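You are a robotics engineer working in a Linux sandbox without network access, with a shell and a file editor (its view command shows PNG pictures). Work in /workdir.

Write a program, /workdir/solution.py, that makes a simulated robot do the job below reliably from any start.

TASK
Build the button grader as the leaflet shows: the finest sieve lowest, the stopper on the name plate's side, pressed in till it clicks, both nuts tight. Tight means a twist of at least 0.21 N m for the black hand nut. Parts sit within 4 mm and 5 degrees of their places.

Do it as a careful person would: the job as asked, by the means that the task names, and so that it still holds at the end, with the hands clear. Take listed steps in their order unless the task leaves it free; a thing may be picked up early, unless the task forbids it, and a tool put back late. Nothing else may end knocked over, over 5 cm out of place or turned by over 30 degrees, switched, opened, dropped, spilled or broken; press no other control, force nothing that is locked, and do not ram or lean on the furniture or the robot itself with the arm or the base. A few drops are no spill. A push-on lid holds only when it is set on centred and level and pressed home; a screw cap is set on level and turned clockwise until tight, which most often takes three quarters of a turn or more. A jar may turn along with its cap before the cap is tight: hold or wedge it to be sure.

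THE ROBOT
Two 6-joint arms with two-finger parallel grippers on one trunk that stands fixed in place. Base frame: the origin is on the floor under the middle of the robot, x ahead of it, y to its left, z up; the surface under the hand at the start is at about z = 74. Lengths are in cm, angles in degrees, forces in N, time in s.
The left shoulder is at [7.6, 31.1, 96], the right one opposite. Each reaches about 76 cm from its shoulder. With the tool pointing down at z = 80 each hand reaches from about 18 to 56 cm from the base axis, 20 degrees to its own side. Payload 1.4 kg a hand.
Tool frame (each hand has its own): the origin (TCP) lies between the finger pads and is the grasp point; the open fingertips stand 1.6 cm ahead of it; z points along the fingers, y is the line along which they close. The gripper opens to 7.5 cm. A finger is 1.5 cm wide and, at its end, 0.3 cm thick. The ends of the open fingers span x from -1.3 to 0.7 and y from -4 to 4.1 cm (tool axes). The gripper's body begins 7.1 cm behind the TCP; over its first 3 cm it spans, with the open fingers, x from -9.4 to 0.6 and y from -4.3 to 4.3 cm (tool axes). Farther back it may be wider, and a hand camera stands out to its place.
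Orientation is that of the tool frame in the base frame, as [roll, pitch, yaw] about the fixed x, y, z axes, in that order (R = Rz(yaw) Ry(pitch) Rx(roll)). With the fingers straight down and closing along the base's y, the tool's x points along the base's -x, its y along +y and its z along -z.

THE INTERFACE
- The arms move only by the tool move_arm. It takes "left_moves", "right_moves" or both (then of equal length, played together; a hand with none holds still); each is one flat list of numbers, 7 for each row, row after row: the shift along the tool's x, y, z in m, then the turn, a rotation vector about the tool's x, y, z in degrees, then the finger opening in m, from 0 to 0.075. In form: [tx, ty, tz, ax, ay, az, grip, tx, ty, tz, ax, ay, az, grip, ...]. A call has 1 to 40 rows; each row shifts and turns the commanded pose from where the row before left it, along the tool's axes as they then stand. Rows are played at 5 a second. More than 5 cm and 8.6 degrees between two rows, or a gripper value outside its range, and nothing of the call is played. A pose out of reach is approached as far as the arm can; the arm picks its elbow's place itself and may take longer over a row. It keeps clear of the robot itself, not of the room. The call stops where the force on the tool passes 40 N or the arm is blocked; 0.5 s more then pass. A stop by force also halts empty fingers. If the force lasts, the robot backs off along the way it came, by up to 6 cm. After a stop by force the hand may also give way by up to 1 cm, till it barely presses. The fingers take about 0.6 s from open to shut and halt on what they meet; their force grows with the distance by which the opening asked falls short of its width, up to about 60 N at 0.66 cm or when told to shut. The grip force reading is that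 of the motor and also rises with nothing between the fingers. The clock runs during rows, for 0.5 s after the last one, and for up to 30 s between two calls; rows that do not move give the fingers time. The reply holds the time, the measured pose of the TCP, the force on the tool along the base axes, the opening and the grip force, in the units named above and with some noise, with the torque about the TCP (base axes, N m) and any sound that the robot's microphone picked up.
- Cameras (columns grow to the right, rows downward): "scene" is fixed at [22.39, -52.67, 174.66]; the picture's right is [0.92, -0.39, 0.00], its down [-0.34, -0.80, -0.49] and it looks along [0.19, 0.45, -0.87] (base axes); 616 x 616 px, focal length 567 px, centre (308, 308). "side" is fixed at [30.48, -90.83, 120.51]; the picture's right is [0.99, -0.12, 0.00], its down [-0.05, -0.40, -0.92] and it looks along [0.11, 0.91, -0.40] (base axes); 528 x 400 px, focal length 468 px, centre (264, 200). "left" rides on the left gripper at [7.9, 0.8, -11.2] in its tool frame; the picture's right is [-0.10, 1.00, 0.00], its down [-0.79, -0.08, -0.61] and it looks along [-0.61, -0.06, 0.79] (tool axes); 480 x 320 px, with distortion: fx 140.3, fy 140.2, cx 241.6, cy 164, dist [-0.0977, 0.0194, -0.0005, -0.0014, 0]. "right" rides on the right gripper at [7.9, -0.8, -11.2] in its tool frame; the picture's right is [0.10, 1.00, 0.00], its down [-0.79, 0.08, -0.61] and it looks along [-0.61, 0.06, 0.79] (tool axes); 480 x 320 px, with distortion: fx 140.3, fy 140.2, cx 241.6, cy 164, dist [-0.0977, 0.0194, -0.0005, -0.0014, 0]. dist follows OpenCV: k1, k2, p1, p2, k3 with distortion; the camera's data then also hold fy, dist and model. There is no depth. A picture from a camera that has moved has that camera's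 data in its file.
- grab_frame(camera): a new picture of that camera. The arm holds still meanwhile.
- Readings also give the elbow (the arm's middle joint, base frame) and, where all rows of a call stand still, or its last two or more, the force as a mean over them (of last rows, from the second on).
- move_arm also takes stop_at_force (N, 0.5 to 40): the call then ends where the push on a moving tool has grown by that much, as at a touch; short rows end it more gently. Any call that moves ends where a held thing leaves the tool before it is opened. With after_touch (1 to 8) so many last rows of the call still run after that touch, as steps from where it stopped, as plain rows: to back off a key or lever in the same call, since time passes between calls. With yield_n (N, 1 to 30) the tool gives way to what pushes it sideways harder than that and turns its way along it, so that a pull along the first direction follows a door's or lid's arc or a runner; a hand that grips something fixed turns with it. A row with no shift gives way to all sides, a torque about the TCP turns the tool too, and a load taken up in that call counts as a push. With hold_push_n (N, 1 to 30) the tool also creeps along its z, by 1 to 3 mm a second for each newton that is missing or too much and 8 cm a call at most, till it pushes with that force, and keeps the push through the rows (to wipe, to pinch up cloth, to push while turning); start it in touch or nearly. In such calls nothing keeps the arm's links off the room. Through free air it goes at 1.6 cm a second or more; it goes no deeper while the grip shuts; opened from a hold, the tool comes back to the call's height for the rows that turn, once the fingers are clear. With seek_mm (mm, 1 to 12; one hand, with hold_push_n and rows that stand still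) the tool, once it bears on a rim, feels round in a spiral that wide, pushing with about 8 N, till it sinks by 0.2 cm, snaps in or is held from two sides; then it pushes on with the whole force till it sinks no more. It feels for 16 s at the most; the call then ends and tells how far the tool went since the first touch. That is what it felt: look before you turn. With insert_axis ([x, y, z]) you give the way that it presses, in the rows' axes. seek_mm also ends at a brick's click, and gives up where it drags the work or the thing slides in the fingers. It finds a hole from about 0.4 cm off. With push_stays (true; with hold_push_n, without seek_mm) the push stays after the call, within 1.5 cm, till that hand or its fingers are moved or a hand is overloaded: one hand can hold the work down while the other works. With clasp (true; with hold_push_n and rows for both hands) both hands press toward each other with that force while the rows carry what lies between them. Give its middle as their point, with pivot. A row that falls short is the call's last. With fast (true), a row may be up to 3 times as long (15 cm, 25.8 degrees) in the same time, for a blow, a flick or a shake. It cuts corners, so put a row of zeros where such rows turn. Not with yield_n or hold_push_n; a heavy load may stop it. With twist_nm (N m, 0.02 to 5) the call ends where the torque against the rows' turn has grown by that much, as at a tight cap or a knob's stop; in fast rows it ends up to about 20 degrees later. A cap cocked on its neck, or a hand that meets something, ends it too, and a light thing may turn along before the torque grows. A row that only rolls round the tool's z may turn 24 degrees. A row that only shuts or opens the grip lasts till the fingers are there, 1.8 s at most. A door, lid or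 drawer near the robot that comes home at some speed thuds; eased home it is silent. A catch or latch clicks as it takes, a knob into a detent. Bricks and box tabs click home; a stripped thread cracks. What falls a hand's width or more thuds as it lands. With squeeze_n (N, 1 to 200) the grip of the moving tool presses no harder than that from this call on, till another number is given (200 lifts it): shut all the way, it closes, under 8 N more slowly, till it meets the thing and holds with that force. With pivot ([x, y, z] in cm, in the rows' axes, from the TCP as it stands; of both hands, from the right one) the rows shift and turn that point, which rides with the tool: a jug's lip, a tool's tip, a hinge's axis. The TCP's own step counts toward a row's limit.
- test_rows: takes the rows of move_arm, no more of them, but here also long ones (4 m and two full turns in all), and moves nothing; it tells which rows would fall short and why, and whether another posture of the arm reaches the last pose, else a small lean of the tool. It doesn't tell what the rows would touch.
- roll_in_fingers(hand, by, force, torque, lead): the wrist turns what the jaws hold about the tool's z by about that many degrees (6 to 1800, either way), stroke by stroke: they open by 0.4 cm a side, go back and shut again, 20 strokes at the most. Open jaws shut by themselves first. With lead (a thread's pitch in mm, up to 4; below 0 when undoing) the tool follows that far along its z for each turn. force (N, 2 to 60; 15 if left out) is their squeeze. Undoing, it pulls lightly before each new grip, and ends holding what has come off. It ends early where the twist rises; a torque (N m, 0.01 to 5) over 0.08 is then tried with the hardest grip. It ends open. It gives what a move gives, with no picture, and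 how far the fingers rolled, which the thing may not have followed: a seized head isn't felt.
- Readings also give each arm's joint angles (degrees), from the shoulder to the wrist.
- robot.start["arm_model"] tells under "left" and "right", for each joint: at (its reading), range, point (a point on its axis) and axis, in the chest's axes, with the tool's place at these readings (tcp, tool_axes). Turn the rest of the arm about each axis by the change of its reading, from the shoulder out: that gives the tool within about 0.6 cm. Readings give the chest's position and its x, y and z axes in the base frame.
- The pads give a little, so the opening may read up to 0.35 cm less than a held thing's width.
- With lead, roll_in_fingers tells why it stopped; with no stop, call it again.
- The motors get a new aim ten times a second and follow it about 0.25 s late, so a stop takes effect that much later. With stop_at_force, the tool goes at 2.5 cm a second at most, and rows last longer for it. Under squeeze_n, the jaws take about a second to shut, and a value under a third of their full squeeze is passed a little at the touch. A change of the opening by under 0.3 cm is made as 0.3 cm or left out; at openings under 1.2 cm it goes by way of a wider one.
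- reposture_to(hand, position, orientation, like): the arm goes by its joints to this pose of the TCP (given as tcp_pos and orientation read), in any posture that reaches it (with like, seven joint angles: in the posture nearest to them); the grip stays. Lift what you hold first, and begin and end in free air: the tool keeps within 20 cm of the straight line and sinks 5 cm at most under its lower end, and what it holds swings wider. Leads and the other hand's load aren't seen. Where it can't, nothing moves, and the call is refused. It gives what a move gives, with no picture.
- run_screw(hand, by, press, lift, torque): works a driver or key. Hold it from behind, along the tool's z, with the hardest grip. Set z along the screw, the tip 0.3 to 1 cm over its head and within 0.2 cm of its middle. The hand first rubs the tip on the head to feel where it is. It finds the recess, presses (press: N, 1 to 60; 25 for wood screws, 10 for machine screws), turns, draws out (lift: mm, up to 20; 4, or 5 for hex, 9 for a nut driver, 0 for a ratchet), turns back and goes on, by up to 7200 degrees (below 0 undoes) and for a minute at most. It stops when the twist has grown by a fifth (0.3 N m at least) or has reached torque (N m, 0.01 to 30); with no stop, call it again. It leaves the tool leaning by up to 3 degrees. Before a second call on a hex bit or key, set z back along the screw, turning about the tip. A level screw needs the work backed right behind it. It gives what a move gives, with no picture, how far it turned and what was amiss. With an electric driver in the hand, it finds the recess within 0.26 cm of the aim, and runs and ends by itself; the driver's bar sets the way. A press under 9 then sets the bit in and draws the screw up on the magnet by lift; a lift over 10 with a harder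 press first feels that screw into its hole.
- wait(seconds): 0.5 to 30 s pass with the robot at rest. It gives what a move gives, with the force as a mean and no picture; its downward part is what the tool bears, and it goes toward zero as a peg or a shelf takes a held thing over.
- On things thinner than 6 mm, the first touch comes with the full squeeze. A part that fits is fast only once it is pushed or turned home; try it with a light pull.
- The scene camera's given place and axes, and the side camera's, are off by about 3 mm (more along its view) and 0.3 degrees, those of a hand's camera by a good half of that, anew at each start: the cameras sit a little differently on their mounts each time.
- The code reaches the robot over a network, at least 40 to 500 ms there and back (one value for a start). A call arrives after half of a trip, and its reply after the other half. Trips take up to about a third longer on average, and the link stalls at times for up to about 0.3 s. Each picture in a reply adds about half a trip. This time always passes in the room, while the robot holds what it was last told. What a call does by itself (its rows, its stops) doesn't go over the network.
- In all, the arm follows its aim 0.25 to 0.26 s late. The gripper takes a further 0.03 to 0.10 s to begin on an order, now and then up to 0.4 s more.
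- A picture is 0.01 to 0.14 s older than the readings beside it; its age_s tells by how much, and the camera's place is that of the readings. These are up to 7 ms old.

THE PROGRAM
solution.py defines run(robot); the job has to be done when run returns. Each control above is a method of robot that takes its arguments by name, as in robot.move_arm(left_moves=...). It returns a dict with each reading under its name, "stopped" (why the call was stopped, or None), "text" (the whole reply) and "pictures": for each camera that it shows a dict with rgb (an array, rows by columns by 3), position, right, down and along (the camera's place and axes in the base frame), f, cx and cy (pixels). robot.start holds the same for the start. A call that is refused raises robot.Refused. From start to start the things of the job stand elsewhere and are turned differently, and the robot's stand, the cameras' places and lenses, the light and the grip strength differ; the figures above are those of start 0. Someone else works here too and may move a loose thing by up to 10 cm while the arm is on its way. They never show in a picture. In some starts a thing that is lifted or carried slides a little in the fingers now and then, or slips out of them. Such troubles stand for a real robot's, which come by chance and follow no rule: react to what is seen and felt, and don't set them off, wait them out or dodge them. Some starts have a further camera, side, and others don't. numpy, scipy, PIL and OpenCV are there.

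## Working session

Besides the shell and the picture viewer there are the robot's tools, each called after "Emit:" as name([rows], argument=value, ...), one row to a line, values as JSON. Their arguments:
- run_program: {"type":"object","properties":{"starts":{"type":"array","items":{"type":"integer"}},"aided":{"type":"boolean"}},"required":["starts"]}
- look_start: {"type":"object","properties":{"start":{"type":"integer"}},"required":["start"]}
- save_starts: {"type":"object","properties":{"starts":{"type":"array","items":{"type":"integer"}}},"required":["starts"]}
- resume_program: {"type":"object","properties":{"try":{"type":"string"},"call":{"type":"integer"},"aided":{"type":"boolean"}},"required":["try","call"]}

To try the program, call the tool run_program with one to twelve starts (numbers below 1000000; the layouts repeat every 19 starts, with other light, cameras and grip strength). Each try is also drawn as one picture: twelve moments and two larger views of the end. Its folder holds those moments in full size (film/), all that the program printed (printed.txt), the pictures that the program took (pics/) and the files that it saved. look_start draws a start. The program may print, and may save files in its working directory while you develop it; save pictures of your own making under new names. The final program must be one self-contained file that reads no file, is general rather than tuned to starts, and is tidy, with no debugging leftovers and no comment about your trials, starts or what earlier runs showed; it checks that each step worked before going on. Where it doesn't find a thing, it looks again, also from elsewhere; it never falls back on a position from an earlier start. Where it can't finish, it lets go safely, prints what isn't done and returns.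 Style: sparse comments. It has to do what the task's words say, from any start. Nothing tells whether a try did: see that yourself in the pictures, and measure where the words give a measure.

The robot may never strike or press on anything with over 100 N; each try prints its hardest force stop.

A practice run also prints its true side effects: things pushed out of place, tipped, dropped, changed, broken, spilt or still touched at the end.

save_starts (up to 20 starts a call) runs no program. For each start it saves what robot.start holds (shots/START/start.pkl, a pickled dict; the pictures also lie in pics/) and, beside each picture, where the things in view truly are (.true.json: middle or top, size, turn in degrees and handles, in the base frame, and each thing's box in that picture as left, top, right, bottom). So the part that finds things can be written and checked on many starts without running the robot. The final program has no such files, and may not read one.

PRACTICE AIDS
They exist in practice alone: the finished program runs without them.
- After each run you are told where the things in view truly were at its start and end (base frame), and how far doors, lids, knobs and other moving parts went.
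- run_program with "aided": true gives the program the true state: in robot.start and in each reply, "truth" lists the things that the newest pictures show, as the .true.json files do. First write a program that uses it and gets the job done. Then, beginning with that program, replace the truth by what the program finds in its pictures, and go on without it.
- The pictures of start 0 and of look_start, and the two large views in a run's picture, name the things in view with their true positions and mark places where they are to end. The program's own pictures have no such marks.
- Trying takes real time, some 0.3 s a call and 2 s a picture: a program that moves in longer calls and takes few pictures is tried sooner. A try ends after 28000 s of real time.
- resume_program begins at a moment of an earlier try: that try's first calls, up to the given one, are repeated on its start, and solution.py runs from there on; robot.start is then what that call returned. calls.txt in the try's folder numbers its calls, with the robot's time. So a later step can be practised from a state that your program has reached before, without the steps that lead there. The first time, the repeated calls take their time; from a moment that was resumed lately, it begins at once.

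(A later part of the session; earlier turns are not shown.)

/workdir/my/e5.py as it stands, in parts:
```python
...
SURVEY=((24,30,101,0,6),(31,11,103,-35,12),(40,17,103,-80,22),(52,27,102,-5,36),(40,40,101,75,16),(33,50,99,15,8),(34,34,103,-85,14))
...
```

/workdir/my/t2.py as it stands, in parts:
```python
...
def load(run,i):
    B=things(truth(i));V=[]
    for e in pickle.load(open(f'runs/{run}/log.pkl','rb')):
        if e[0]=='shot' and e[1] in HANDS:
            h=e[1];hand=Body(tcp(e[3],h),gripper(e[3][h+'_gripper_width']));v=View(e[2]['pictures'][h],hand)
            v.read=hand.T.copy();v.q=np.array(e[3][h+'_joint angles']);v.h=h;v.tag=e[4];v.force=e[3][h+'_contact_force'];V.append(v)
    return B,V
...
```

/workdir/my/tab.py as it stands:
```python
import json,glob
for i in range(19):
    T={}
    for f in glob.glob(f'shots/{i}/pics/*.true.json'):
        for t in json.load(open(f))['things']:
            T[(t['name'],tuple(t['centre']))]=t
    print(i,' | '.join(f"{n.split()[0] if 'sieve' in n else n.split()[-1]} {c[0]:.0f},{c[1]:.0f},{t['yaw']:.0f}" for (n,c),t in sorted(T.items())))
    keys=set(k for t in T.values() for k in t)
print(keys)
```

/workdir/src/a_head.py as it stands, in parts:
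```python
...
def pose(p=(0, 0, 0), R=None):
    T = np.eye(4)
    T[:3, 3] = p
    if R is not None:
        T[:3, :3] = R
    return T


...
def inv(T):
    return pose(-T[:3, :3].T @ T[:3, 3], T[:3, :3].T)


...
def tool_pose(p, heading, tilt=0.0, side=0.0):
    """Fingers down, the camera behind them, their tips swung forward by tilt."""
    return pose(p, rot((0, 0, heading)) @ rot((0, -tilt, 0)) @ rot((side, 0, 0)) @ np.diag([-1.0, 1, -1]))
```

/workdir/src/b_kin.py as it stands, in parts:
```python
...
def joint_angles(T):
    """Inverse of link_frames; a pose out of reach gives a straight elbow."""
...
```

```bash
cd /workdir && ls . my src runs && cat src/a_head.py src/b_kin.py my/e5.py
```

```text
.:
my
pics
runs
shots
solution.py
src
start0

my:
B.pkl
G.pkl
a.png
cams.pkl
e1.py
e2.py
e3.py
e4.py
e5.py
err.pkl
kin.py
kin0.py
leaf16.png
leaf3.png
lib0.py
m_left.png
m_right.png
m_scene.png
m_side.png
mont.py
show.py
t1.py
t2.py
t3.py
t4.py
t5.py
t6.py
t7.py
t8.py
t9.py
tab.py
vis0.py

runs:
002_start1
003_start0
004_start0
005_start0
005_start10
005_start3
005_start6
006_start0
006_start6

src:
a_head.py
b_kin.py
"""Builds the button grader: pan, five sieves, lid, stopper, cross bar, buffers and nuts."""
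import itertools

import cv2
import numpy as np
from scipy.spatial import ConvexHull
from scipy.spatial.transform import Rotation

TABLE = 74.0
UP = np.array([0.0, 0.0, 1.0])
HANDS = ("left", "right")


class Trouble(Exception):
    """A step did not work out."""


# ---------------------------------------------------------------- poses (cm, degrees)

def rot(vector):
    return cv2.Rodrigues(np.radians(np.asarray(vector, float)))[0]


def rotvec(R):
    return Rotation.from_matrix(R).as_rotvec(degrees=True)


def pose(p=(0, 0, 0), R=None):
    T = np.eye(4)
    T[:3, 3] = p
    if R is not None:
        T[:3, :3] = R
    return T


def flat(x, y, z, yaw=0.0):
    return pose((x, y, z), rot((0, 0, yaw)))


def inv(T):
    return pose(-T[:3, :3].T @ T[:3, 3], T[:3, :3].T)


def apply(T, P):
    return np.asarray(P, float) @ T[:3, :3].T + T[:3, 3]


def twist(x):
    return pose(x[:3], rot(x[3:]))


def untwist(T):
    return np.r_[T[:3, 3], rotvec(T[:3, :3])]


def shifted(T, d):
    return pose(T[:3, 3] + d, T[:3, :3])


def yaw_of(T):
    return np.degrees(np.arctan2(T[1, 0], T[0, 0]))


def lean_of(T):
    return np.degrees(np.arccos(np.clip(T[2, 2], -1, 1)))


def wrap(angle, period=360.0):
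    return (angle + period / 2) % period - period / 2


def norm(v):
    return np.linalg.norm(v, axis=-1)


def unit(v):
    return v / np.maximum(norm(v), 1e-9)[..., None]


def tool_pose(p, heading, tilt=0.0, side=0.0):
    """Fingers down, the camera behind them, their tips swung forward by tilt."""
    return pose(p, rot((0, 0, heading)) @ rot((0, -tilt, 0)) @ rot((side, 0, 0)) @ np.diag([-1.0, 1, -1]))


# ---------------------------------------------------------------- arm geometry

LINKS = ((0, 0, 0), (2, 0, 0), (0, 0, 26.4), (24.5, 0, 6), (7.4, 0, 0), (0, 0, 0))
AXES = (2, 1, 1, 1, 2, 0)
FLANGE = pose((16.63, 0, -4.4), np.array([[0, 0, 1.0], [0, 1, 0], [-1, 0, 0]]))
LOWEST = np.array([-100, -60, 30, -86, -80, -116.0])
HIGHEST = np.array([100, 105, 165, 86, 80, 116.0])
MASSES = ((1, (0, 0, 13), 1.2), (2, (12, 0, 5), 1.0), (3, (4, 0, 2), 0.45), (4, (2, 0, 0), 0.4), (5, (8, 0, -0.5), 0.7))


def link_frames(q):
    """Frames of the six links and the tool, from the shoulder, for any array of joint angles."""
    a = np.radians(q - np.array([0, 0, 90, 0, 0, 0]))
    T, frames = np.eye(4), []
    for j, (offset, axis) in enumerate(zip(LINKS, AXES)):
        M = np.zeros(a.shape[:-1] + (4, 4)) + pose(offset)
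        u, v = (axis + 1) % 3, (axis + 2) % 3
        M[..., u, u] = M[..., v, v] = np.cos(a[..., j])
        M[..., v, u] = np.sin(a[..., j])
        M[..., u, v] = -M[..., v, u]
        T = T @ M
        frames.append(T)
    return frames + [T @ FLANGE]


def joint_angles(T):
    """Inverse of link_frames; a pose out of reach gives a straight elbow."""
    F = T @ inv(FLANGE)
    w = F[..., :3, 3]
    turn = np.arctan2(w[..., 1], w[..., 0])
    c, s = np.cos(turn)[..., None], np.sin(turn)[..., None]
    out, across, up = c * F[..., 0, :3] + s * F[..., 1, :3], c * F[..., 1, :3] - s * F[..., 0, :3], F[..., 2, :3]
    pitch = np.arctan2(-up[..., 0], out[..., 0])
    r = norm(w[..., :2]) - 2 - 7.4 * np.cos(pitch)
    h = w[..., 2] + 7.4 * np.sin(pitch)
    upper, fore = 26.4, np.hypot(24.5, 6)
    bend = np.arccos(np.clip((r * r + h * h - upper ** 2 - fore ** 2) / (2 * upper * fore), -1, 1))
    shoulder = np.arctan2(r, h) - np.arctan2(fore * np.sin(bend), upper + fore * np.cos(bend))
    elbow = bend + np.arctan2(6, 24.5)
    return np.degrees(np.stack([turn, shoulder, elbow, pitch + np.pi / 2 - shoulder - elbow,
                                np.arcsin(np.clip(across[..., 0], -1, 1)),
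                                np.arctan2(-across[..., 2], across[..., 1])], -1))


def gravity_torques(q):
    frames = link_frames(q)
    torque = np.zeros(q.shape)
    for link, centre, mass in MASSES:
        P = frames[link][..., :3, :] @ np.r_[centre, 1]
        for j in range(1, min(link, 4) + 1):
            lever, axis = P - frames[j][..., :3, 3], frames[j][..., :3, AXES[j]]
            torque[..., j] += 0.0981 * mass * (lever[..., 0] * axis[..., 1] - lever[..., 1] * axis[..., 0])
    return torque
import pickle
def tcp(r,h): return pose(r[h+'_tcp_pos'],Rotation.from_euler('xyz',r[h+'_orientation'],degrees=True).as_matrix())
SURVEY=((24,30,101,0,6),(31,11,103,-35,12),(40,17,103,-80,22),(52,27,102,-5,36),(40,40,101,75,16),(33,50,99,15,8),(34,34,103,-85,14))
def run(robot):
    log=[];SH={h:pose((6,s*30,96)) for h,s in zip(HANDS,(1,-1))};cmd={h:tcp(robot.start,h) for h in HANDS}
    def go(h,T):
        qa,qb=joint_angles(inv(SH[h])@cmd[h]),joint_angles(inv(SH[h])@T)
        n=int(max(norm(T[:3,3]-cmd[h][:3,3])/2.5,np.abs(qa-qb).sum()/7))+1;rows=[]
        for k in range(1,n+1):
            B=SH[h]@link_frames(qa+(qb-qa)*k/n)[-1];x=untwist(inv(cmd[h])@B);rows.append(list(x[:3]/100)+list(x[3:])+[.075]);cmd[h]=B
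        rows.append([0]*6+[.075])
        while rows:
            r=robot.move_arm(**{h+'_moves':[float(v) for x in rows[:40] for v in x]});rows=rows[40:]
            if r['stopped']: print(r['stopped'])
        return r
    def P(h,k):
        s=1 if h=='left' else -1;x,y,z,a,t=SURVEY[k]
        return tool_pose((x,s*y,z),s*a,t)
    for h in HANDS: go(h,shifted(cmd[h],(-2,0,max(0,100-cmd[h][2,3]))));go(h,P(h,0))
    for h in HANDS:
        for k in range(len(SURVEY)):
            r=go(h,P(h,k));log.append(('shot',h,robot.grab_frame(camera=h),r,''))
        r=go(h,tool_pose((20,50 if h=='left' else -50,98),40 if h=='left' else -40,10))
    log.append(('shot','scene',robot.grab_frame(camera='scene'),r,''))
    pickle.dump(log,open('log.pkl','wb'))
```

```bash
cd /workdir && cat my/vis0.py && cat my/lib0.py && python3 my/tab.py
```

```text
MATS=['table','white','red','yellow','green','blue','black','mesh','walnut','pine','handle','frame','rod','bar','hole','rubber','orange','brass','plate','robot','nut','panfloor']
MI={m:i for i,m in enumerate(MATS)}
COL=np.ones((len(MATS),3))
for m,c in dict(table=(175,160,130),white=(200,194,180),red=(168,55,48),yellow=(200,160,48),green=(70,130,76),blue=(50,77,130),black=(56,56,55),mesh=(100,100,98),walnut=(105,70,48),pine=(180,143,95),handle=(115,74,46),frame=(130,130,130),rod=(175,165,148),bar=(185,184,178),hole=(60,55,45),rubber=(135,136,136),orange=(200,92,52),brass=(160,120,45),plate=(255,240,190),robot=(40,40,38),nut=(58,56,52),panfloor=(105,105,100)).items(): COL[MI[m]]=c
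SHINY=np.array([m in('mesh','frame','rod','bar','hole') for m in MATS])

def box(x,y,z,mat,at=(0,0)):
    return np.array([[at[0]-x,at[1]-y],[at[0]+x,at[1]-y],[at[0]+x,at[1]+y],[at[0]-x,at[1]+y]],float),z,mat
def disc(r,z,mat,at=(0,0),n=24):
    a=np.arange(n)*2*np.pi/n
    return np.c_[np.cos(a),np.sin(a)]*r*(1+(np.pi/n)**2/3)+at,z,mat
def ring(o,i,z,mat):
    m,h=(o+i)/2,(o-i)/2
    return [box(o,h,z,mat,(0,s*m)) for s in(1,-1)]+[box(h,o,z,mat,(s*m,0)) for s in(1,-1)]

class Shape:
    def __init__(s,prisms,hulls=(),counts=None):
        s.solids=[];E=[];s.counts=[];V=[]
        for k,(poly,(z0,z1),mat) in enumerate(prisms):
            nxt=np.roll(poly,-1,0);t=unit(nxt-poly);n=np.c_[t[:,1],-t[:,0],0*t[:,0]]
            s.solids.append((np.vstack([n,UP,-UP]),np.r_[(n[:,:2]*poly).sum(1),z1,-z0],MI[mat]))
            V+=[np.c_[poly,np.full(len(poly),z)] for z in(z0,z1)]
            for j in range(len(poly)):
                E.append((np.r_[poly[j],z1],np.r_[nxt[j],z1],n[j],UP,k))
                if z1-z0>.05:
                    E.append((np.r_[poly[j],z0],np.r_[nxt[j],z0],n[j],-UP,k))
                    E.append((np.r_[poly[j],z0],np.r_[poly[j],z1],n[j],n[j-1],k))
        for pts in hulls:
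            e=np.unique(ConvexHull(pts).equations.round(4),axis=0);s.solids.append((e[:,:3],-e[:,3],MI['robot']));V.append(np.array(pts,float))
        rows=[]
        for i,(a,b,n1,n2,k) in enumerate(E):
            L=norm(b-a);m=counts[i] if counts else int(np.ceil(L/.4));s.counts.append(m)
            rows+=[np.r_[a+(b-a)*(j+.5)/m,(b-a)/L,n1,n2,L/m,k,i] for j in range(m)]
        r=np.array(rows).reshape(-1,15)
        s.P,s.T,s.N1,s.N2,s.step,s.solid,s.edge=r[:,:3],r[:,3:6],r[:,6:9],r[:,9:12],r[:,12],r[:,13].astype(int),r[:,14].astype(int)
        s.rank=(np.arange(len(r))*.618034)%1
        s.V=np.vstack(V);s.mid=(s.V.min(0)+s.V.max(0))/2;s.rad=norm(s.V-s.mid).max()

G=dict(bz0=.2,so=5.7,si=4.85,sz0=.5,sz1=3.,sf=.5,bx=11.5,by=7.,bz=3.,fo=5.6,fi=5.,fz=3.5,rx=9.4,rr=.68,rz=21.4,tr=.4,tz=24.4,wr=1.1,wz=3.2,px=4.5,pz0=.7,pz1=2.2,
 lo=5.7,lz0=.5,lz1=1.2,hx=3.,hy=.9,hz=3.1,oy=3.4,orr=1.1,cx=10.8,cy=1.1,cz=1.2,chx=9.5,chr=.55,ur=1.1,uz=1.,uh=.48,nr=1.5,nz0=.4,nbo=.8,nz=1.6,nb=.8,nh=.42,kr=1.5,kz0=.9,kz1=2.2,kp=1.1)
def prisms(kind,g):
    g=type('g',(),g)
    if kind in('white','red','yellow','green','blue','black'):
        return ring(g.so,g.si,(g.sz0,g.sz1),kind)+[box(g.si,g.si,(0,g.sf),'panfloor' if kind=='white' else 'mesh')]
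    if kind=='base':
        o=[box(g.bx,g.by,(g.bz0,g.bz),'walnut')]+ring(g.fo,g.fi,(g.bz,g.fz),'frame')+[box(g.px,.01,(g.pz0,g.pz1),'plate',(0,-g.by-.01))]
        for s in(1,-1): o+=[disc(g.rr,(g.bz,g.rz),'rod',(s*g.rx,0)),disc(g.tr,(g.rz,g.tz),'rod',(s*g.rx,0)),disc(g.wr,(g.bz,g.wz),'frame',(s*g.rx,0))]
        return o
    if kind=='lid': return [box(g.lo,g.lo,(g.lz0,g.lz1),'pine'),box(g.hx,g.hy,(g.lz1,g.hz),'handle'),disc(g.orr,(g.lz1,g.lz1+.01),'hole',(0,-g.oy))]
    if kind=='bar': return [box(g.cx,g.cy,(0,g.cz),'bar')]+[disc(g.chr,(g.cz,g.cz+.01),'hole',(s*g.chx,0)) for s in(1,-1)]
    if kind=='buffer': return [disc(g.ur,(0,g.uz),'rubber'),disc(g.uh,(g.uz,g.uz+.01),'hole')]
    if kind=='nut': return [disc(g.nr,(g.nz0,g.nz),'nut'),disc(g.nbo,(0,g.nz0),'brass'),disc(g.nb,(g.nz,g.nz+.01),'brass'),disc(g.nh,(g.nz,g.nz+.02),'hole')]
    if kind=='stopper': return [disc(g.kr,(g.kz0,g.kz1),'orange'),disc(g.kp,(0,g.kz0),'orange')]
KINDS=['white','red','yellow','green','blue','black','base','lid','bar','buffer','nut','stopper']
SH={k:Shape(prisms(k,G)) for k in KINDS}
def gripper(w):
    H=[]
    for s in(1,-1):
        H.append([[x,s*(w/2+y),z] for x,y,z in[(.8,-.1,1.7),(-1.4,-.1,1.7),(.8,.4,1.7),(-1.4,.4,1.7),(.9,-.1,-7),(.9,2.4,-7),(.9,2.2,-5.2),(-9.4,-.1,-5.),(-9.4,1.5,-5),(-9.4,-.1,-7),(-9.4,2,-7)]])
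    H.append(list(itertools.product((.9,-9.4),(-4.6,4.6),(-6.2,-10))))
    H.append(list(itertools.product((-1.2,-7.6),(-3.2,3.2),(-10,-25))))
    return Shape([],H)

class Body:
    def __init__(s,T,shape=None,parent=None,kind=None): s.T=T;s.shape=shape;s.parent=parent;s.kind=kind
    @property
    def W(s): return s.T if s.parent is None else s.parent.W@s.T
    def chain(s): return [s]+(s.parent.chain() if s.parent else [])

class View(Body):
    def __init__(s,d,parent=None):
        R=np.c_[d['right'],d['down'],d['along']];u,_,vt=np.linalg.svd(R)
        W=pose(d['position'],u@vt)
        Body.__init__(s,W if parent is None else inv(parent.W)@W,None,parent)
        s.img=np.asarray(d['rgb'],np.float32)
        s.f=np.array([d['f'],d.get('fy',d['f'])]);s.c=np.array([d['cx'],d['cy']],float)-.5
        s.k=np.asarray(d.get('dist',np.zeros(5)),float)
    def lens(s,Q):
        x=Q[...,:2]/np.maximum(Q[...,2:],1e-3);r=(x*x).sum(-1,keepdims=True);k=s.k
        a,b=x[...,:1],x[...,1:]
        t=np.concatenate([2*k[2]*a*b+k[3]*(r+2*a*a),k[2]*(r+2*b*b)+2*k[3]*a*b],-1)
        return (x*(1+k[0]*r+k[1]*r*r+k[4]*r**3)+t)*s.f+s.c
    def project(s,P): return s.lens(apply(inv(s.W),P))
    def inside(s,uv,m=3):
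        h,w=s.img.shape[:2]
        return (uv[...,0]>m)&(uv[...,0]<w-1-m)&(uv[...,1]>m)&(uv[...,1]<h-1-m)

def cast(C,D,bodies):
    """depth, material, normal, body index of what each ray meets first"""
    t=np.where(D[:,2]<-1e-3,(TABLE-C[2])/np.minimum(D[:,2],-1e-3),1e4);mat=np.zeros(len(D),int);N=np.tile(UP,(len(D),1));who=np.full(len(D),-1)
    for bi,b in enumerate(bodies):
        W=b.W;c=(C-W[:3,3])@W[:3,:3];d=D@W[:3,:3];m=b.shape.mid-c
        I=np.flatnonzero((m@m-(d@m)**2<b.shape.rad**2))
        if not len(I): continue
        d=d[I]
        for n,o,k in b.shape.solids:
            a=d@n.T;a[np.abs(a)<1e-9]=1e-9;x=(o-n@c)/a
            en=np.where(a<0,x,-1e9);j=en.argmax(1);t0=en[np.arange(len(d)),j]
            hit=(t0<np.where(a>0,x,1e9).min(1))&(t0>0)&(t0<t[I])
            J=I[hit];t[J]=t0[hit];mat[J]=k;N[J]=n[j[hit]]@W[:3,:3].T;who[J]=bi
    return t,mat,N,who

LOGK=12.
CH=np.array([[1/3,1/3,1/3],[1.2,-1.2,0],[-.75,-.75,1.5]])
def shade(mat,N): return np.log(COL[mat]*(.56+.44*np.clip(N[:,2:],0,1))+LOGK)@CH.T

def samples(v,bodies,scene,gap=3.):
    """edge points of the bodies which this view should show"""
    Wv=v.W;C=Wv[:3,3];out=[]
    for bi,b in enumerate(bodies):
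        sh,W=b.shape,b.W;c=apply(inv(W),C)-sh.P
        f1,f2=(c*sh.N1).sum(1)>0,(c*sh.N2).sum(1)>0
        I=np.flatnonzero((f1!=f2)|(f1&f2&((sh.N1*sh.N2).sum(1)<.5)))
        M=inv(Wv)@W;Q=apply(M,sh.P[I]);uv=v.lens(Q);tan=(v.lens(Q+.01*sh.T[I]@M[:3,:3].T)-uv)/.01
        k=(Q[:,2]>1.5)&v.inside(uv)&(sh.rank[I]<norm(tan)*sh.step[I]/gap)
        I=I[k];out.append((np.full(len(I),bi),I,apply(W,sh.P[I]),sh.T[I]@W[:3,:3].T,uv[k],unit(tan[k])))
    who,idx,P,T,uv,tan=(np.concatenate(x) for x in zip(*out))
    n=np.c_[-tan[:,1],tan[:,0]]
    dist=norm(P-C);D=(P-C)/dist[:,None];side=unit(np.cross(D,T))
    rate=((v.project(P+.01*side)-uv)*n).sum(1)/.01;side/=rate[:,None]
    t,mat,N,_=cast(C,unit(np.vstack([P-C-.5*side,P-C+.5*side])),scene);m=len(P)
    near=np.minimum(t[:m],t[m:]);tol=.25+3/np.abs(rate)
    d=shade(mat[m:],N[m:])-shade(mat[:m],N[:m]);shiny=SHINY[mat[:m]]|SHINY[mat[m:]]
    k=(near>dist-tol)&(norm(d)>.12)&(mat[:m]!=MI['robot'])&(mat[m:]!=MI['robot'])
    return dict(who=who[k],idx=idx[k],P=P[k],uv=uv[k],n=n[k],d=d[k],shiny=shiny[k],m0=mat[:m][k],m1=mat[m:][k],N0=N[:m][k],N1=N[m:][k])

def pix(img,uv):
    uv=uv.astype(np.float32)
    return cv2.remap(img,uv[...,0],uv[...,1],cv2.INTER_CUBIC,borderMode=cv2.BORDER_REPLICATE)
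def peaks(v,S,reach,K=3):
    s=np.arange(-reach-2,reach+2.01,.5);n=S['n'][:,None];tan=n[...,::-1]*[1,-1];uv=S['uv'][:,None]+s[:,None]*n
    I=np.maximum(sum(pix(v.img,uv+a*tan) for a in(-.8,0,.8))/3,0)
    g=norm(I[:,4:-2]-I[:,2:-4]);L=np.log(I+LOGK)@CH.T;D=L[:,6:]-L[:,:-6];s=s[3:-3]
    d=S['d'][:,None];w=np.where(S['shiny'][:,None,None],[.3,1,1],1.)
    cos=(unit(D*w)*unit(d*w)).sum(-1);ratio=norm(D*w)/norm(d*w)
    q=np.clip((cos-.35)/.45,0,1)*np.clip((ratio-.12)/.33,0,1)*np.clip((g-3)/12,0,1)
    a,b,c=g[:,:-2],g[:,1:-1],g[:,2:]
    q=np.where((b>a)&(b>=c),q[:,1:-1],0);at=s[1:-1]+.25*(a-c)/np.minimum(a-2*b+c,-1e-6)
    j=np.argsort(-q*(1-.3*np.abs(s[1:-1])/reach),1)[:,:K]
    return np.take_along_axis(at,j,1),np.take_along_axis(q,j,1)

def fit(views,bodies,scene,free,reaches=(8,4,2.5)):
    """free: {body: sigma6}"""
    F=list(free);T0=[b.T.copy() for b in F];prec=np.concatenate([1/np.asarray(free[b],float)**2 for b in F])
    for reach in reaches:
        data=[]
        for v in views:
            S=samples(v,bodies,scene)
            if not len(S['P']): continue
            S['at'],S['q']=peaks(v,S,reach)
            S['local']=np.zeros_like(S['P'])
            for bi,b in enumerate(bodies): S['local'][S['who']==bi]=b.shape.P[S['idx'][S['who']==bi]]
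            data.append((v,S))
        for sig in np.geomspace(reach*.7,max(reach*.2,.5),5):
            H=np.diag(prec);g=prec*np.concatenate([untwist(inv(t)@b.T) for t,b in zip(T0,F)])
            for v,S in data:
                Ws=np.array([b.W for b in bodies])[S['who']];P=np.einsum('nij,nj->ni',Ws[:,:3,:3],S['local'])+Ws[:,:3,3]
                uv=v.project(P[:,None]+np.vstack([np.zeros(3),np.eye(3)*.01]));x=((uv-S['uv'][:,None])*S['n'][:,None]).sum(-1)
                dP=(x[:,1:]-x[:,:1])/.01;e=x[:,:1]-S['at']
                p=S['q']*np.exp(-.5*(e/sig)**2);w=p/(p.sum(1,keepdims=True)+.25)*S['q']
                S['w']=w.sum(1);S['e']=(w*e).sum(1)/np.maximum(S['w'],1e-9);S['dP']=dP;S['hit']=(S['q']*np.exp(-.5*(e/.8)**2)).max(1)
                J=np.zeros((len(P),6*len(F)))
                for k,b in enumerate(F):
                    m=np.array([b in o.chain() for o in bodies],float)[S['who']]-(b in v.chain());W=b.W
                    if m.any(): J[:,6*k:6*k+6]=m[:,None]*np.c_[dP@W[:3,:3],np.radians(np.cross(P-W[:3,3],dP))@W[:3,:3]]
                S['J']=J;wt=S['w']/(sig*1.6)**2
                H+=J.T@(J*wt[:,None]);g+=J.T@(wt*S['e'])
            dx=-np.linalg.solve(H,g)
            for k,b in enumerate(F): b.T=b.T@twist(dx[6*k:6*k+6])
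    return data,H

def draw(v,S,k=3,crop=None):
    im=cv2.resize(v.img[:,:,::-1].astype(np.uint8),None,fx=k,fy=k,interpolation=cv2.INTER_CUBIC)
    for i,u in enumerate(S['uv']):
        h=S['hit'][i] if 'hit' in S else 1
        cv2.circle(im,tuple(int(round(((x+.5)*k-.5)*16)) for x in u),12,(0,255,0) if h>.5 else (0,255,255) if h>.15 else (0,0,255),-1,cv2.LINE_AA,4)
    return im
NAME={'grader base':'base','white catch pan':'white','wooden lid':'lid','cross bar':'bar','rubber buffer':'buffer','orange stopper':'stopper','black hand nut':'nut'}
def things(truth):
    o={}
    for t in truth:
        k=NAME.get(t['name'],t['name'].split()[0])
        if k in SH: o[(k,tuple(t['centre']))]=Body(flat(*t['centre'][:2],TABLE,t['yaw']),SH[k],None,k)
    return list(o.values())
def tcp(r,h): return pose(r[h+'_tcp_pos'],Rotation.from_euler('xyz',r[h+'_orientation'],degrees=True).as_matrix())
import pickle, time
import numpy as np, cv2
from scipy.spatial.transform import Rotation as Rot
np.set_printoptions(precision=2,suppress=True,linewidth=160)
def Rx(a): return Rot.from_euler('x',a,degrees=True).as_matrix()
def Ry(a): return Rot.from_euler('y',a,degrees=True).as_matrix()
def Rz(a): return Rot.from_euler('z',a,degrees=True).as_matrix()
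DOWN=np.diag([-1.,1,-1])
R0=np.array([[0,0,1.],[0,1,0],[-1,0,0]])
def ori(yaw,tilt=0,side=0): return Rz(yaw)@Ry(-tilt)@Rx(side)@DOWN
def rv(R): return Rot.from_matrix(R).as_rotvec(degrees=True)
def ik(hand,p,R):
    s=1 if hand=='right' else -1
    W=np.asarray(p)-R@[4.4,0,16.63]-[6,-30*s,96]
    a=np.degrees(np.arctan2(W[1],W[0]))
    M=Rz(-a)@R@R0.T
    b=np.degrees(np.arcsin(M[1,0]));pt=np.arctan2(-M[2,0],M[0,0]);c=np.degrees(np.arctan2(-M[1,2],M[1,1]))
    r=np.hypot(W[0],W[1])-2-7.4*np.cos(pt);h=W[2]+7.4*np.sin(pt)
    d=np.hypot(r,h);L1,L2=26.4,25.224
    ce=(d*d-L1*L1-L2*L2)/(2*L1*L2)
    if abs(ce)>1: return None
    e=np.arccos(ce)
    q2=np.degrees(np.arctan2(r,h)-np.arctan2(L2*np.sin(e),L1+L2*np.cos(e)))
    q4=np.degrees(e)+13.76
    return np.array([s*a,q2,0,q4,np.degrees(pt)+90-q2-q4,90-s*b,s*c])
def ok(q): return q is not None and abs(q[4])<87 and abs(q[6])<116 and 3<q[5]<177 and q[3]<174
class Bot:
    def __init__(s,robot):
        s.r=robot;s.last=robot.start;s.log=[];s.cmd={};s.grip={}
        for h in('left','right'):
            s.cmd[h]=s.pose(h);s.grip[h]=min(7.5,s.last[h+'_gripper_width'])
    def pose(s,h):
        return np.array(s.last[h+'_tcp_pos']),Rot.from_euler('xyz',s.last[h+'_orientation'],degrees=True).as_matrix()
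    def rep(s,h,tag=''):
        p,R=s.pose(h);cp,cR=s.cmd[h];L=s.last
        print(tag,h,'t',L['clock'],'p',p,'dp',p-cp,'dR',rv(R@cR.T),'F',L[h+'_contact_force'],'T',L[h+'_torque'],'w',L[h+'_gripper_width'],L[h+'_grasp_force'],'q',L[h+'_joint angles'],L['stopped'] or '',list(L.get('pictures',{})))
    def go(s,h,p=None,R=None,grip=None,step=3.,ang=7.,n=None,hold=0,tag='',**kw):
        cp,cR=s.cmd[h]
        p=cp if p is None else np.array(p,float);R=cR if R is None else R
        if grip is not None: s.grip[h]=grip
        w=rv(cR.T@R)
        n=n or max(1,int(np.ceil(max(np.linalg.norm(p-cp)/step,np.linalg.norm(w)/ang))))
        rows=[];Rk=cR
        for i in range(n):
            rows+=list(Rk.T@(p-cp)/n/100)+list(w/n)+[s.grip[h]/100]
            Rk=Rk@Rot.from_rotvec(w/n,degrees=True).as_matrix()
        rows+=([0]*6+[s.grip[h]/100])*hold
        s.last=s.r.move_arm(**{h+'_moves':[float(x) for x in rows]},**kw)
        s.cmd[h]=(p,R);s.rep(h,tag)
        s.log.append(('move',h,(p,R),s.last,tag))
        return s.last
    def shot(s,cam,tag=''):
        r=s.r.grab_frame(camera=cam)
        s.log.append(('shot',cam,r,dict(s.last,pictures=None),tag))
        return r
    def save(s): pickle.dump(s.log,open('log.pkl','wb'))
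0 nut 33,-12,-123 | nut 49,-21,-140 | black 44,-6,-91 | blue 47,54,-122 | bar 30,26,91 | base 49,15,-84 | green 73,-22,113 | stopper 33,-23,-157 | red 61,-7,95 | buffer 31,-3,49 | buffer 38,-40,-65 | pan 64,55,103 | lid 61,34,-94 | yellow 46,38,-83
1 nut 21,-26,179 | nut 22,-32,153 | black 27,-14,165 | blue 36,56,83 | bar 23,7,112 | base 45,9,177 | green 36,-29,170 | stopper 38,-8,22 | red 50,-8,109 | buffer 32,-39,179 | buffer 50,-24,158 | pan 55,48,-120 | lid 49,26,-66 | yellow 31,32,70
2 nut 21,15,-172 | nut 24,-18,116 | black 28,-5,-74 | blue 31,53,104 | bar 27,16,-86 | base 43,13,-172 | green 41,-29,-178 | stopper 18,-2,82 | red 47,-4,-98 | buffer 40,-18,-171 | buffer 62,-10,-121 | pan 48,64,-179 | lid 50,39,78 | yellow 34,34,0
3 nut 27,-30,-136 | nut 35,-28,30 | black 37,-16,-11 | blue 34,47,167 | bar 30,11,-63 | base 46,6,-90 | green 57,-39,-39 | stopper 40,-47,-104 | red 59,-16,171 | buffer 33,-34,17 | buffer 41,-27,-148 | pan 60,42,-62 | lid 60,26,-84 | yellow 35,31,-76
4 nut 35,-13,-110 | nut 46,-32,-115 | black 47,-21,-90 | blue 43,38,-107 | bar 40,2,-67 | base 58,-1,-100 | green 65,-45,11 | stopper 42,-42,-173 | red 66,-23,92 | buffer 40,-30,104 | buffer 45,-12,99 | pan 68,40,-123 | lid 64,21,-155 | yellow 44,23,-88
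5 nut 52,-16,-37 | nut 73,-25,9 | black 36,-13,-1 | blue 38,56,172 | bar 36,18,-81 | base 53,17,-91 | green 47,-30,-161 | stopper 51,-1,-151 | red 63,-6,-106 | buffer 31,-23,-87 | buffer 38,-1,-131 | pan 76,49,-130 | lid 60,39,-85 | yellow 39,39,-96
6 nut 38,-22,4 | nut 39,-30,-170 | black 47,-11,-88 | blue 40,51,-67 | bar 44,11,-90 | base 60,10,39 | green 54,-37,13 | stopper 37,8,-19 | red 65,-16,-109 | buffer 42,-42,48 | buffer 48,-22,13 | pan 57,53,156 | lid 69,36,-161 | yellow 42,34,-82
7 nut 33,6,8 | nut 57,-32,16 | black 36,-8,-30 | blue 45,48,-3 | bar 32,23,-97 | base 53,6,-95 | green 72,-32,110 | stopper 38,13,-122 | red 46,-27,-113 | buffer 43,-46,180 | buffer 64,-18,89 | pan 74,45,-162 | lid 59,32,-92 | yellow 43,28,-88
8 nut 46,-21,-126 | nut 50,-15,136 | black 31,-4,-45 | blue 35,70,-81 | bar 52,20,99 | base 39,20,-95 | green 34,-31,25 | leaflet 72,15,-92 | stopper 23,-20,-101 | red 50,-2,-116 | buffer 19,-0,-107 | buffer 24,-30,131 | pan 54,61,-126 | lid 47,40,-92 | yellow 30,41,-70
9 nut 43,-36,149 | nut 56,-3,-99 | black 33,-7,-85 | blue 28,54,-54 | bar 25,17,136 | base 44,14,-83 | green 56,-25,-144 | stopper 22,1,156 | red 47,-7,-89 | buffer 21,-15,-85 | buffer 33,6,12 | pan 61,54,-43 | lid 49,36,-100 | yellow 32,35,-105
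10 nut 36,-27,-95 | nut 46,-42,-90 | black 37,-15,-114 | blue 44,48,-77 | bar 34,11,-118 | base 60,8,-95 | green 58,-32,-78 | stopper 47,10,-133 | red 59,-14,165 | buffer 31,-40,-143 | buffer 42,-47,77 | pan 67,46,137 | lid 60,29,12 | yellow 39,32,84
11 nut 28,-2,113 | nut 53,-2,53 | black 39,-13,11 | blue 47,48,-103 | bar 37,9,85 | base 54,10,179 | green 53,-28,-90 | stopper 43,-35,-125 | red 64,-6,73 | buffer 43,-24,-83 | buffer 61,-42,83 | pan 64,48,-68 | lid 62,27,-94 | yellow 34,28,-95
12 nut 34,-31,110 | nut 46,-38,54 | black 40,-19,-102 | blue 37,43,70 | bar 31,0,-99 | base 49,6,-83 | green 61,-34,-139 | stopper 65,3,-9 | red 61,-18,0 | buffer 34,-36,-12 | buffer 52,-46,-98 | pan 56,46,11 | lid 57,28,-78 | yellow 37,26,-90
13 nut 32,-41,-7 | nut 52,-19,-16 | black 35,-12,-103 | blue 40,55,-123 | bar 35,12,98 | base 50,11,-91 | green 70,-27,-112 | stopper 37,-30,-23 | red 63,-11,171 | buffer 45,-23,-23 | buffer 50,-39,-145 | pan 61,56,-24 | lid 60,34,-92 | yellow 43,35,-118
14 nut 44,-31,62 | nut 47,-42,-134 | black 36,-19,-41 | blue 45,45,-10 | bar 34,10,-74 | base 52,6,-91 | green 67,-40,-103 | stopper 37,-5,-168 | red 62,-14,83 | buffer 31,-45,53 | buffer 51,-26,136 | pan 63,45,-40 | lid 57,26,-99 | yellow 38,29,80
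15 nut 42,-42,101 | nut 51,-41,18 | black 34,-12,-82 | blue 42,49,72 | bar 36,14,-131 | base 53,8,-94 | green 65,-34,77 | stopper 36,-38,-153 | red 50,-14,-64 | buffer 35,-25,-20 | buffer 64,-5,171 | pan 58,50,86 | lid 58,32,-106 | yellow 40,31,9
16 nut 30,-30,27 | nut 38,-26,-111 | black 37,-16,-96 | blue 32,50,-20 | bar 32,5,94 | base 49,5,-88 | green 53,-38,-32 | stopper 35,-38,153 | red 53,-17,-169 | buffer 25,-13,52 | buffer 41,-49,-178 | pan 60,46,23 | lid 53,26,-101 | yellow 34,28,-137
17 nut 20,10,1 | nut 22,-21,147 | black 34,-9,-91 | blue 34,56,35 | bar 30,13,-104 | base 48,15,87 | green 53,-23,-127 | stopper 40,-28,136 | red 49,-7,7 | buffer 39,-22,76 | buffer 40,-34,32 | pan 52,56,-69 | lid 42,36,-103 | yellow 26,35,62
18 nut 33,-14,-165 | nut 43,-31,123 | black 43,-18,-93 | blue 36,43,-157 | bar 34,5,-71 | base 49,4,-97 | green 63,-33,-111 | stopper 30,-23,78 | red 58,-18,-85 | buffer 30,-30,154 | buffer 61,-44,168 | pan 57,50,-112 | lid 61,32,175 | yellow 37,26,23
{'centre', 'tilt', 'name', 'yaw', 'foot_top_z', 'box', 'size'}
```

View /workdir/start0/pics/000_scene.png

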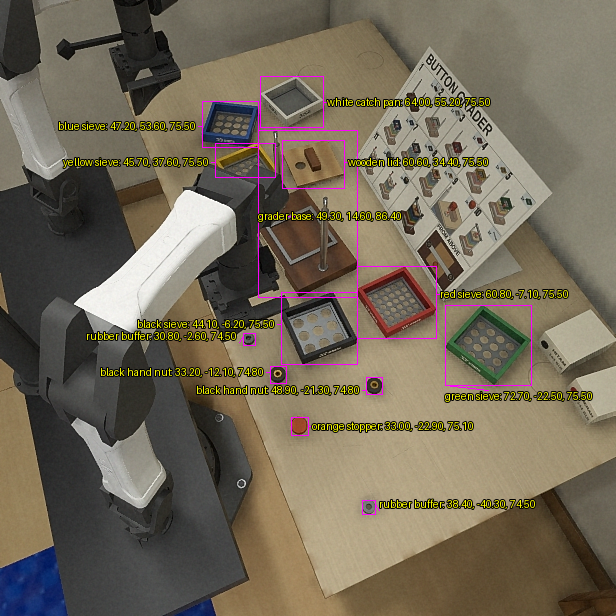

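View /workdir/my/leaf16.png

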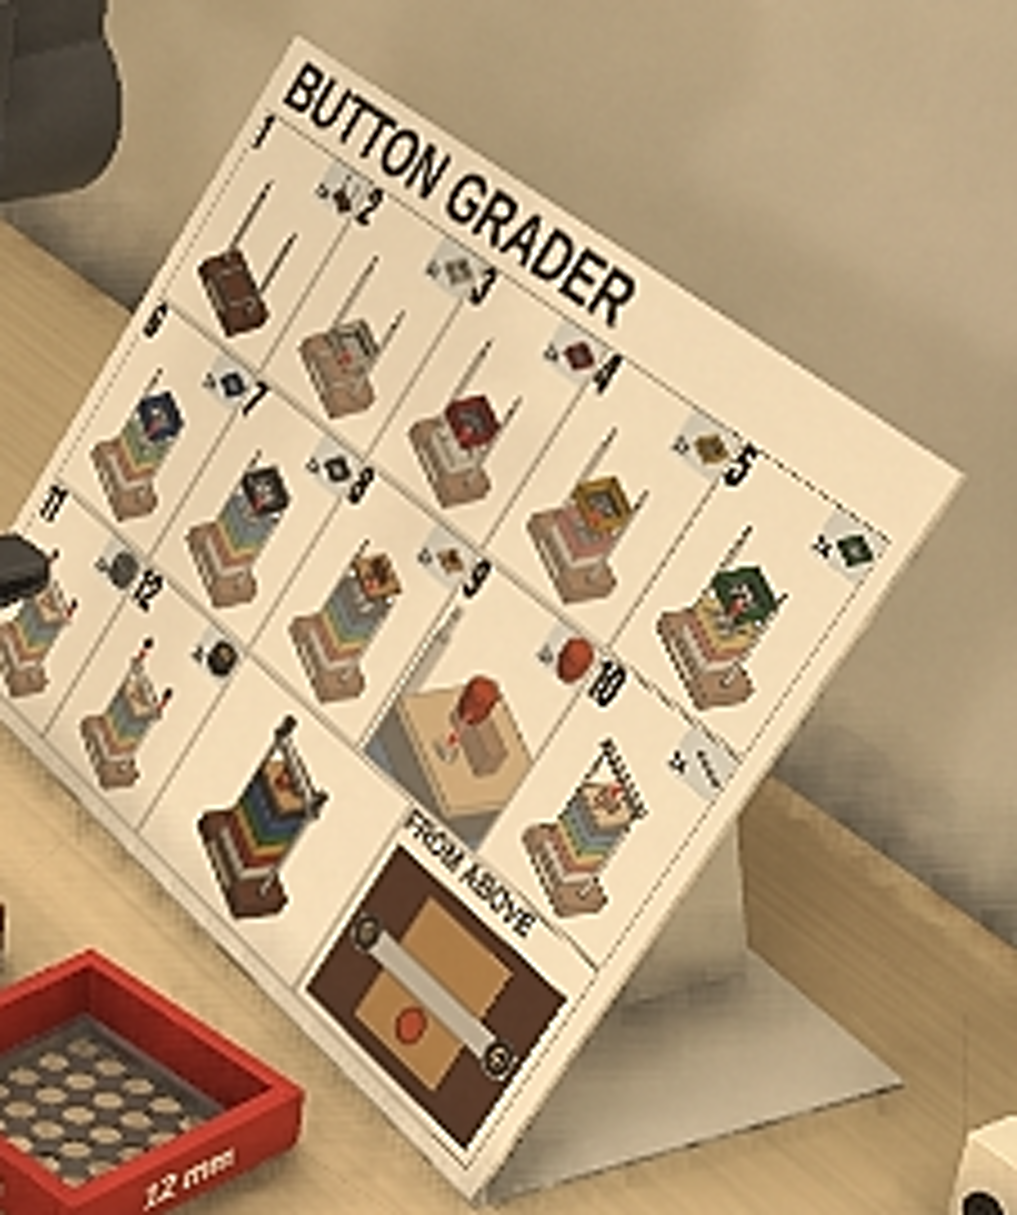

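```bash
cd /workdir && sed -i 's/(34,34,103,-85,14))/(34,34,102,-85,24))/' my/e5.py && cat src/a_head.py src/b_kin.py my/e5.py > solution.py && python3 - <<'E'
exec(open('solution.py').read())
np.set_printoptions(precision=1,suppress=True)
for x,y,z,a,t in SURVEY:
    print(joint_angles(inv(pose((6,30,96)))@tool_pose((x,y,z),a,t)))
import pickle
print(pickle.load(open('my/G.pkl','rb')))
E
```

```text
[  0.  -15.5 110.3  79.2   0.   -0. ]
[-37.2   8.8  82.7  76.5   0.5  -2.1]
[-17.9  16.4  73.5  79.3 -19.3  60.2]
[-3.5 18.8 78.1 47.2 -0.9  1.2]
[ 15.9  16.   78.2  77.3  13.7 -58.1]
[35.3 16.3 82.8 73.5 -2.8 20.1]
[ 13.6   4.7  89.8  89.3 -23.7  99.4]
{'bz0': np.float64(0.34913560411800987), 'so': np.float64(5.677577245483205), 'si': np.float64(4.893234672345579), 'sz0': np.float64(0.6023085714001637), 'sz1': 3.0, 'sf': np.float64(0.8510509663823257), 'bx': np.float64(11.45560426035427), 'by': np.float64(6.963448169537657), 'bz': np.float64(3.168950677708188), 'fo': np.float64(5.676216000291933), 'fi': np.float64(4.914539596836825), 'fz': np.float64(3.8248606860429266), 'rx': np.float64(9.206594371851326), 'rr': np.float64(0.6809489850536757), 'rz': np.float64(21.496170067001632), 'tr': np.float64(0.3728062024310926), 'tz': np.float64(24.649801182767085), 'wr': np.float64(1.030277940453873), 'wz': np.float64(3.6715122288696214), 'px': np.float64(5.546058711308758), 'pz0': np.float64(0.7622347539245976), 'pz1': np.float64(2.7664168543421326), 'lo': np.float64(5.699175653732904), 'lz0': 0.6, 'lz1': np.float64(1.3692227951374327), 'hx': np.float64(2.9250831334186307), 'hy': np.float64(1.0378586392952478), 'hz': np.float64(3.066054812550008), 'oy': np.float64(3.33329148296923), 'orr': np.float64(0.9546911209154586), 'cx': np.float64(10.784903452532056), 'cy': np.float64(1.0887028210811067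), 'cz': 1.2, 'chx': np.float64(9.20336573663269), 'chr': np.float64(0.4531412634592843), 'ur': np.float64(1.0794091895099205), 'uz': 1.0, 'uh': np.float64(0.4531774136377664), 'nr': np.float64(1.4524122911316295), 'nz0': np.float64(0.6007699979136006), 'nbo': np.float64(0.37431127638575035), 'nz': 1.6, 'nb': np.float64(0.7528456825565253), 'nh': 0.42, 'kr': np.float64(1.4766400542869473), 'kz0': np.float64(0.7894831220027798), 'kz1': np.float64(2.0398445148495954), 'kp': np.float64(0.9692560905490646)}
```

```bash
cd /workdir && sed -i 's/(34,34,102,-85,24))/(38,30,102,-75,24))/' my/e5.py && cat src/a_head.py src/b_kin.py my/e5.py > solution.py && python3 - <<'E'
exec(open('solution.py').read())
np.set_printoptions(precision=1,suppress=True)
for x,y,z,a,t in SURVEY:
    print(joint_angles(inv(pose((6,30,96)))@tool_pose((x,y,z),a,t)))
E
```

```text
[  0.  -15.5 110.3  79.2   0.   -0. ]
[-37.2   8.8  82.7  76.5   0.5  -2.1]
[-17.9  16.4  73.5  79.3 -19.3  60.2]
[-3.5 18.8 78.1 47.2 -0.9  1.2]
[ 15.9  16.   78.2  77.3  13.7 -58.1]
[35.3 16.3 82.8 73.5 -2.8 20.1]
[  4.8   8.6  85.4  81.5 -23.6  78.9]
```

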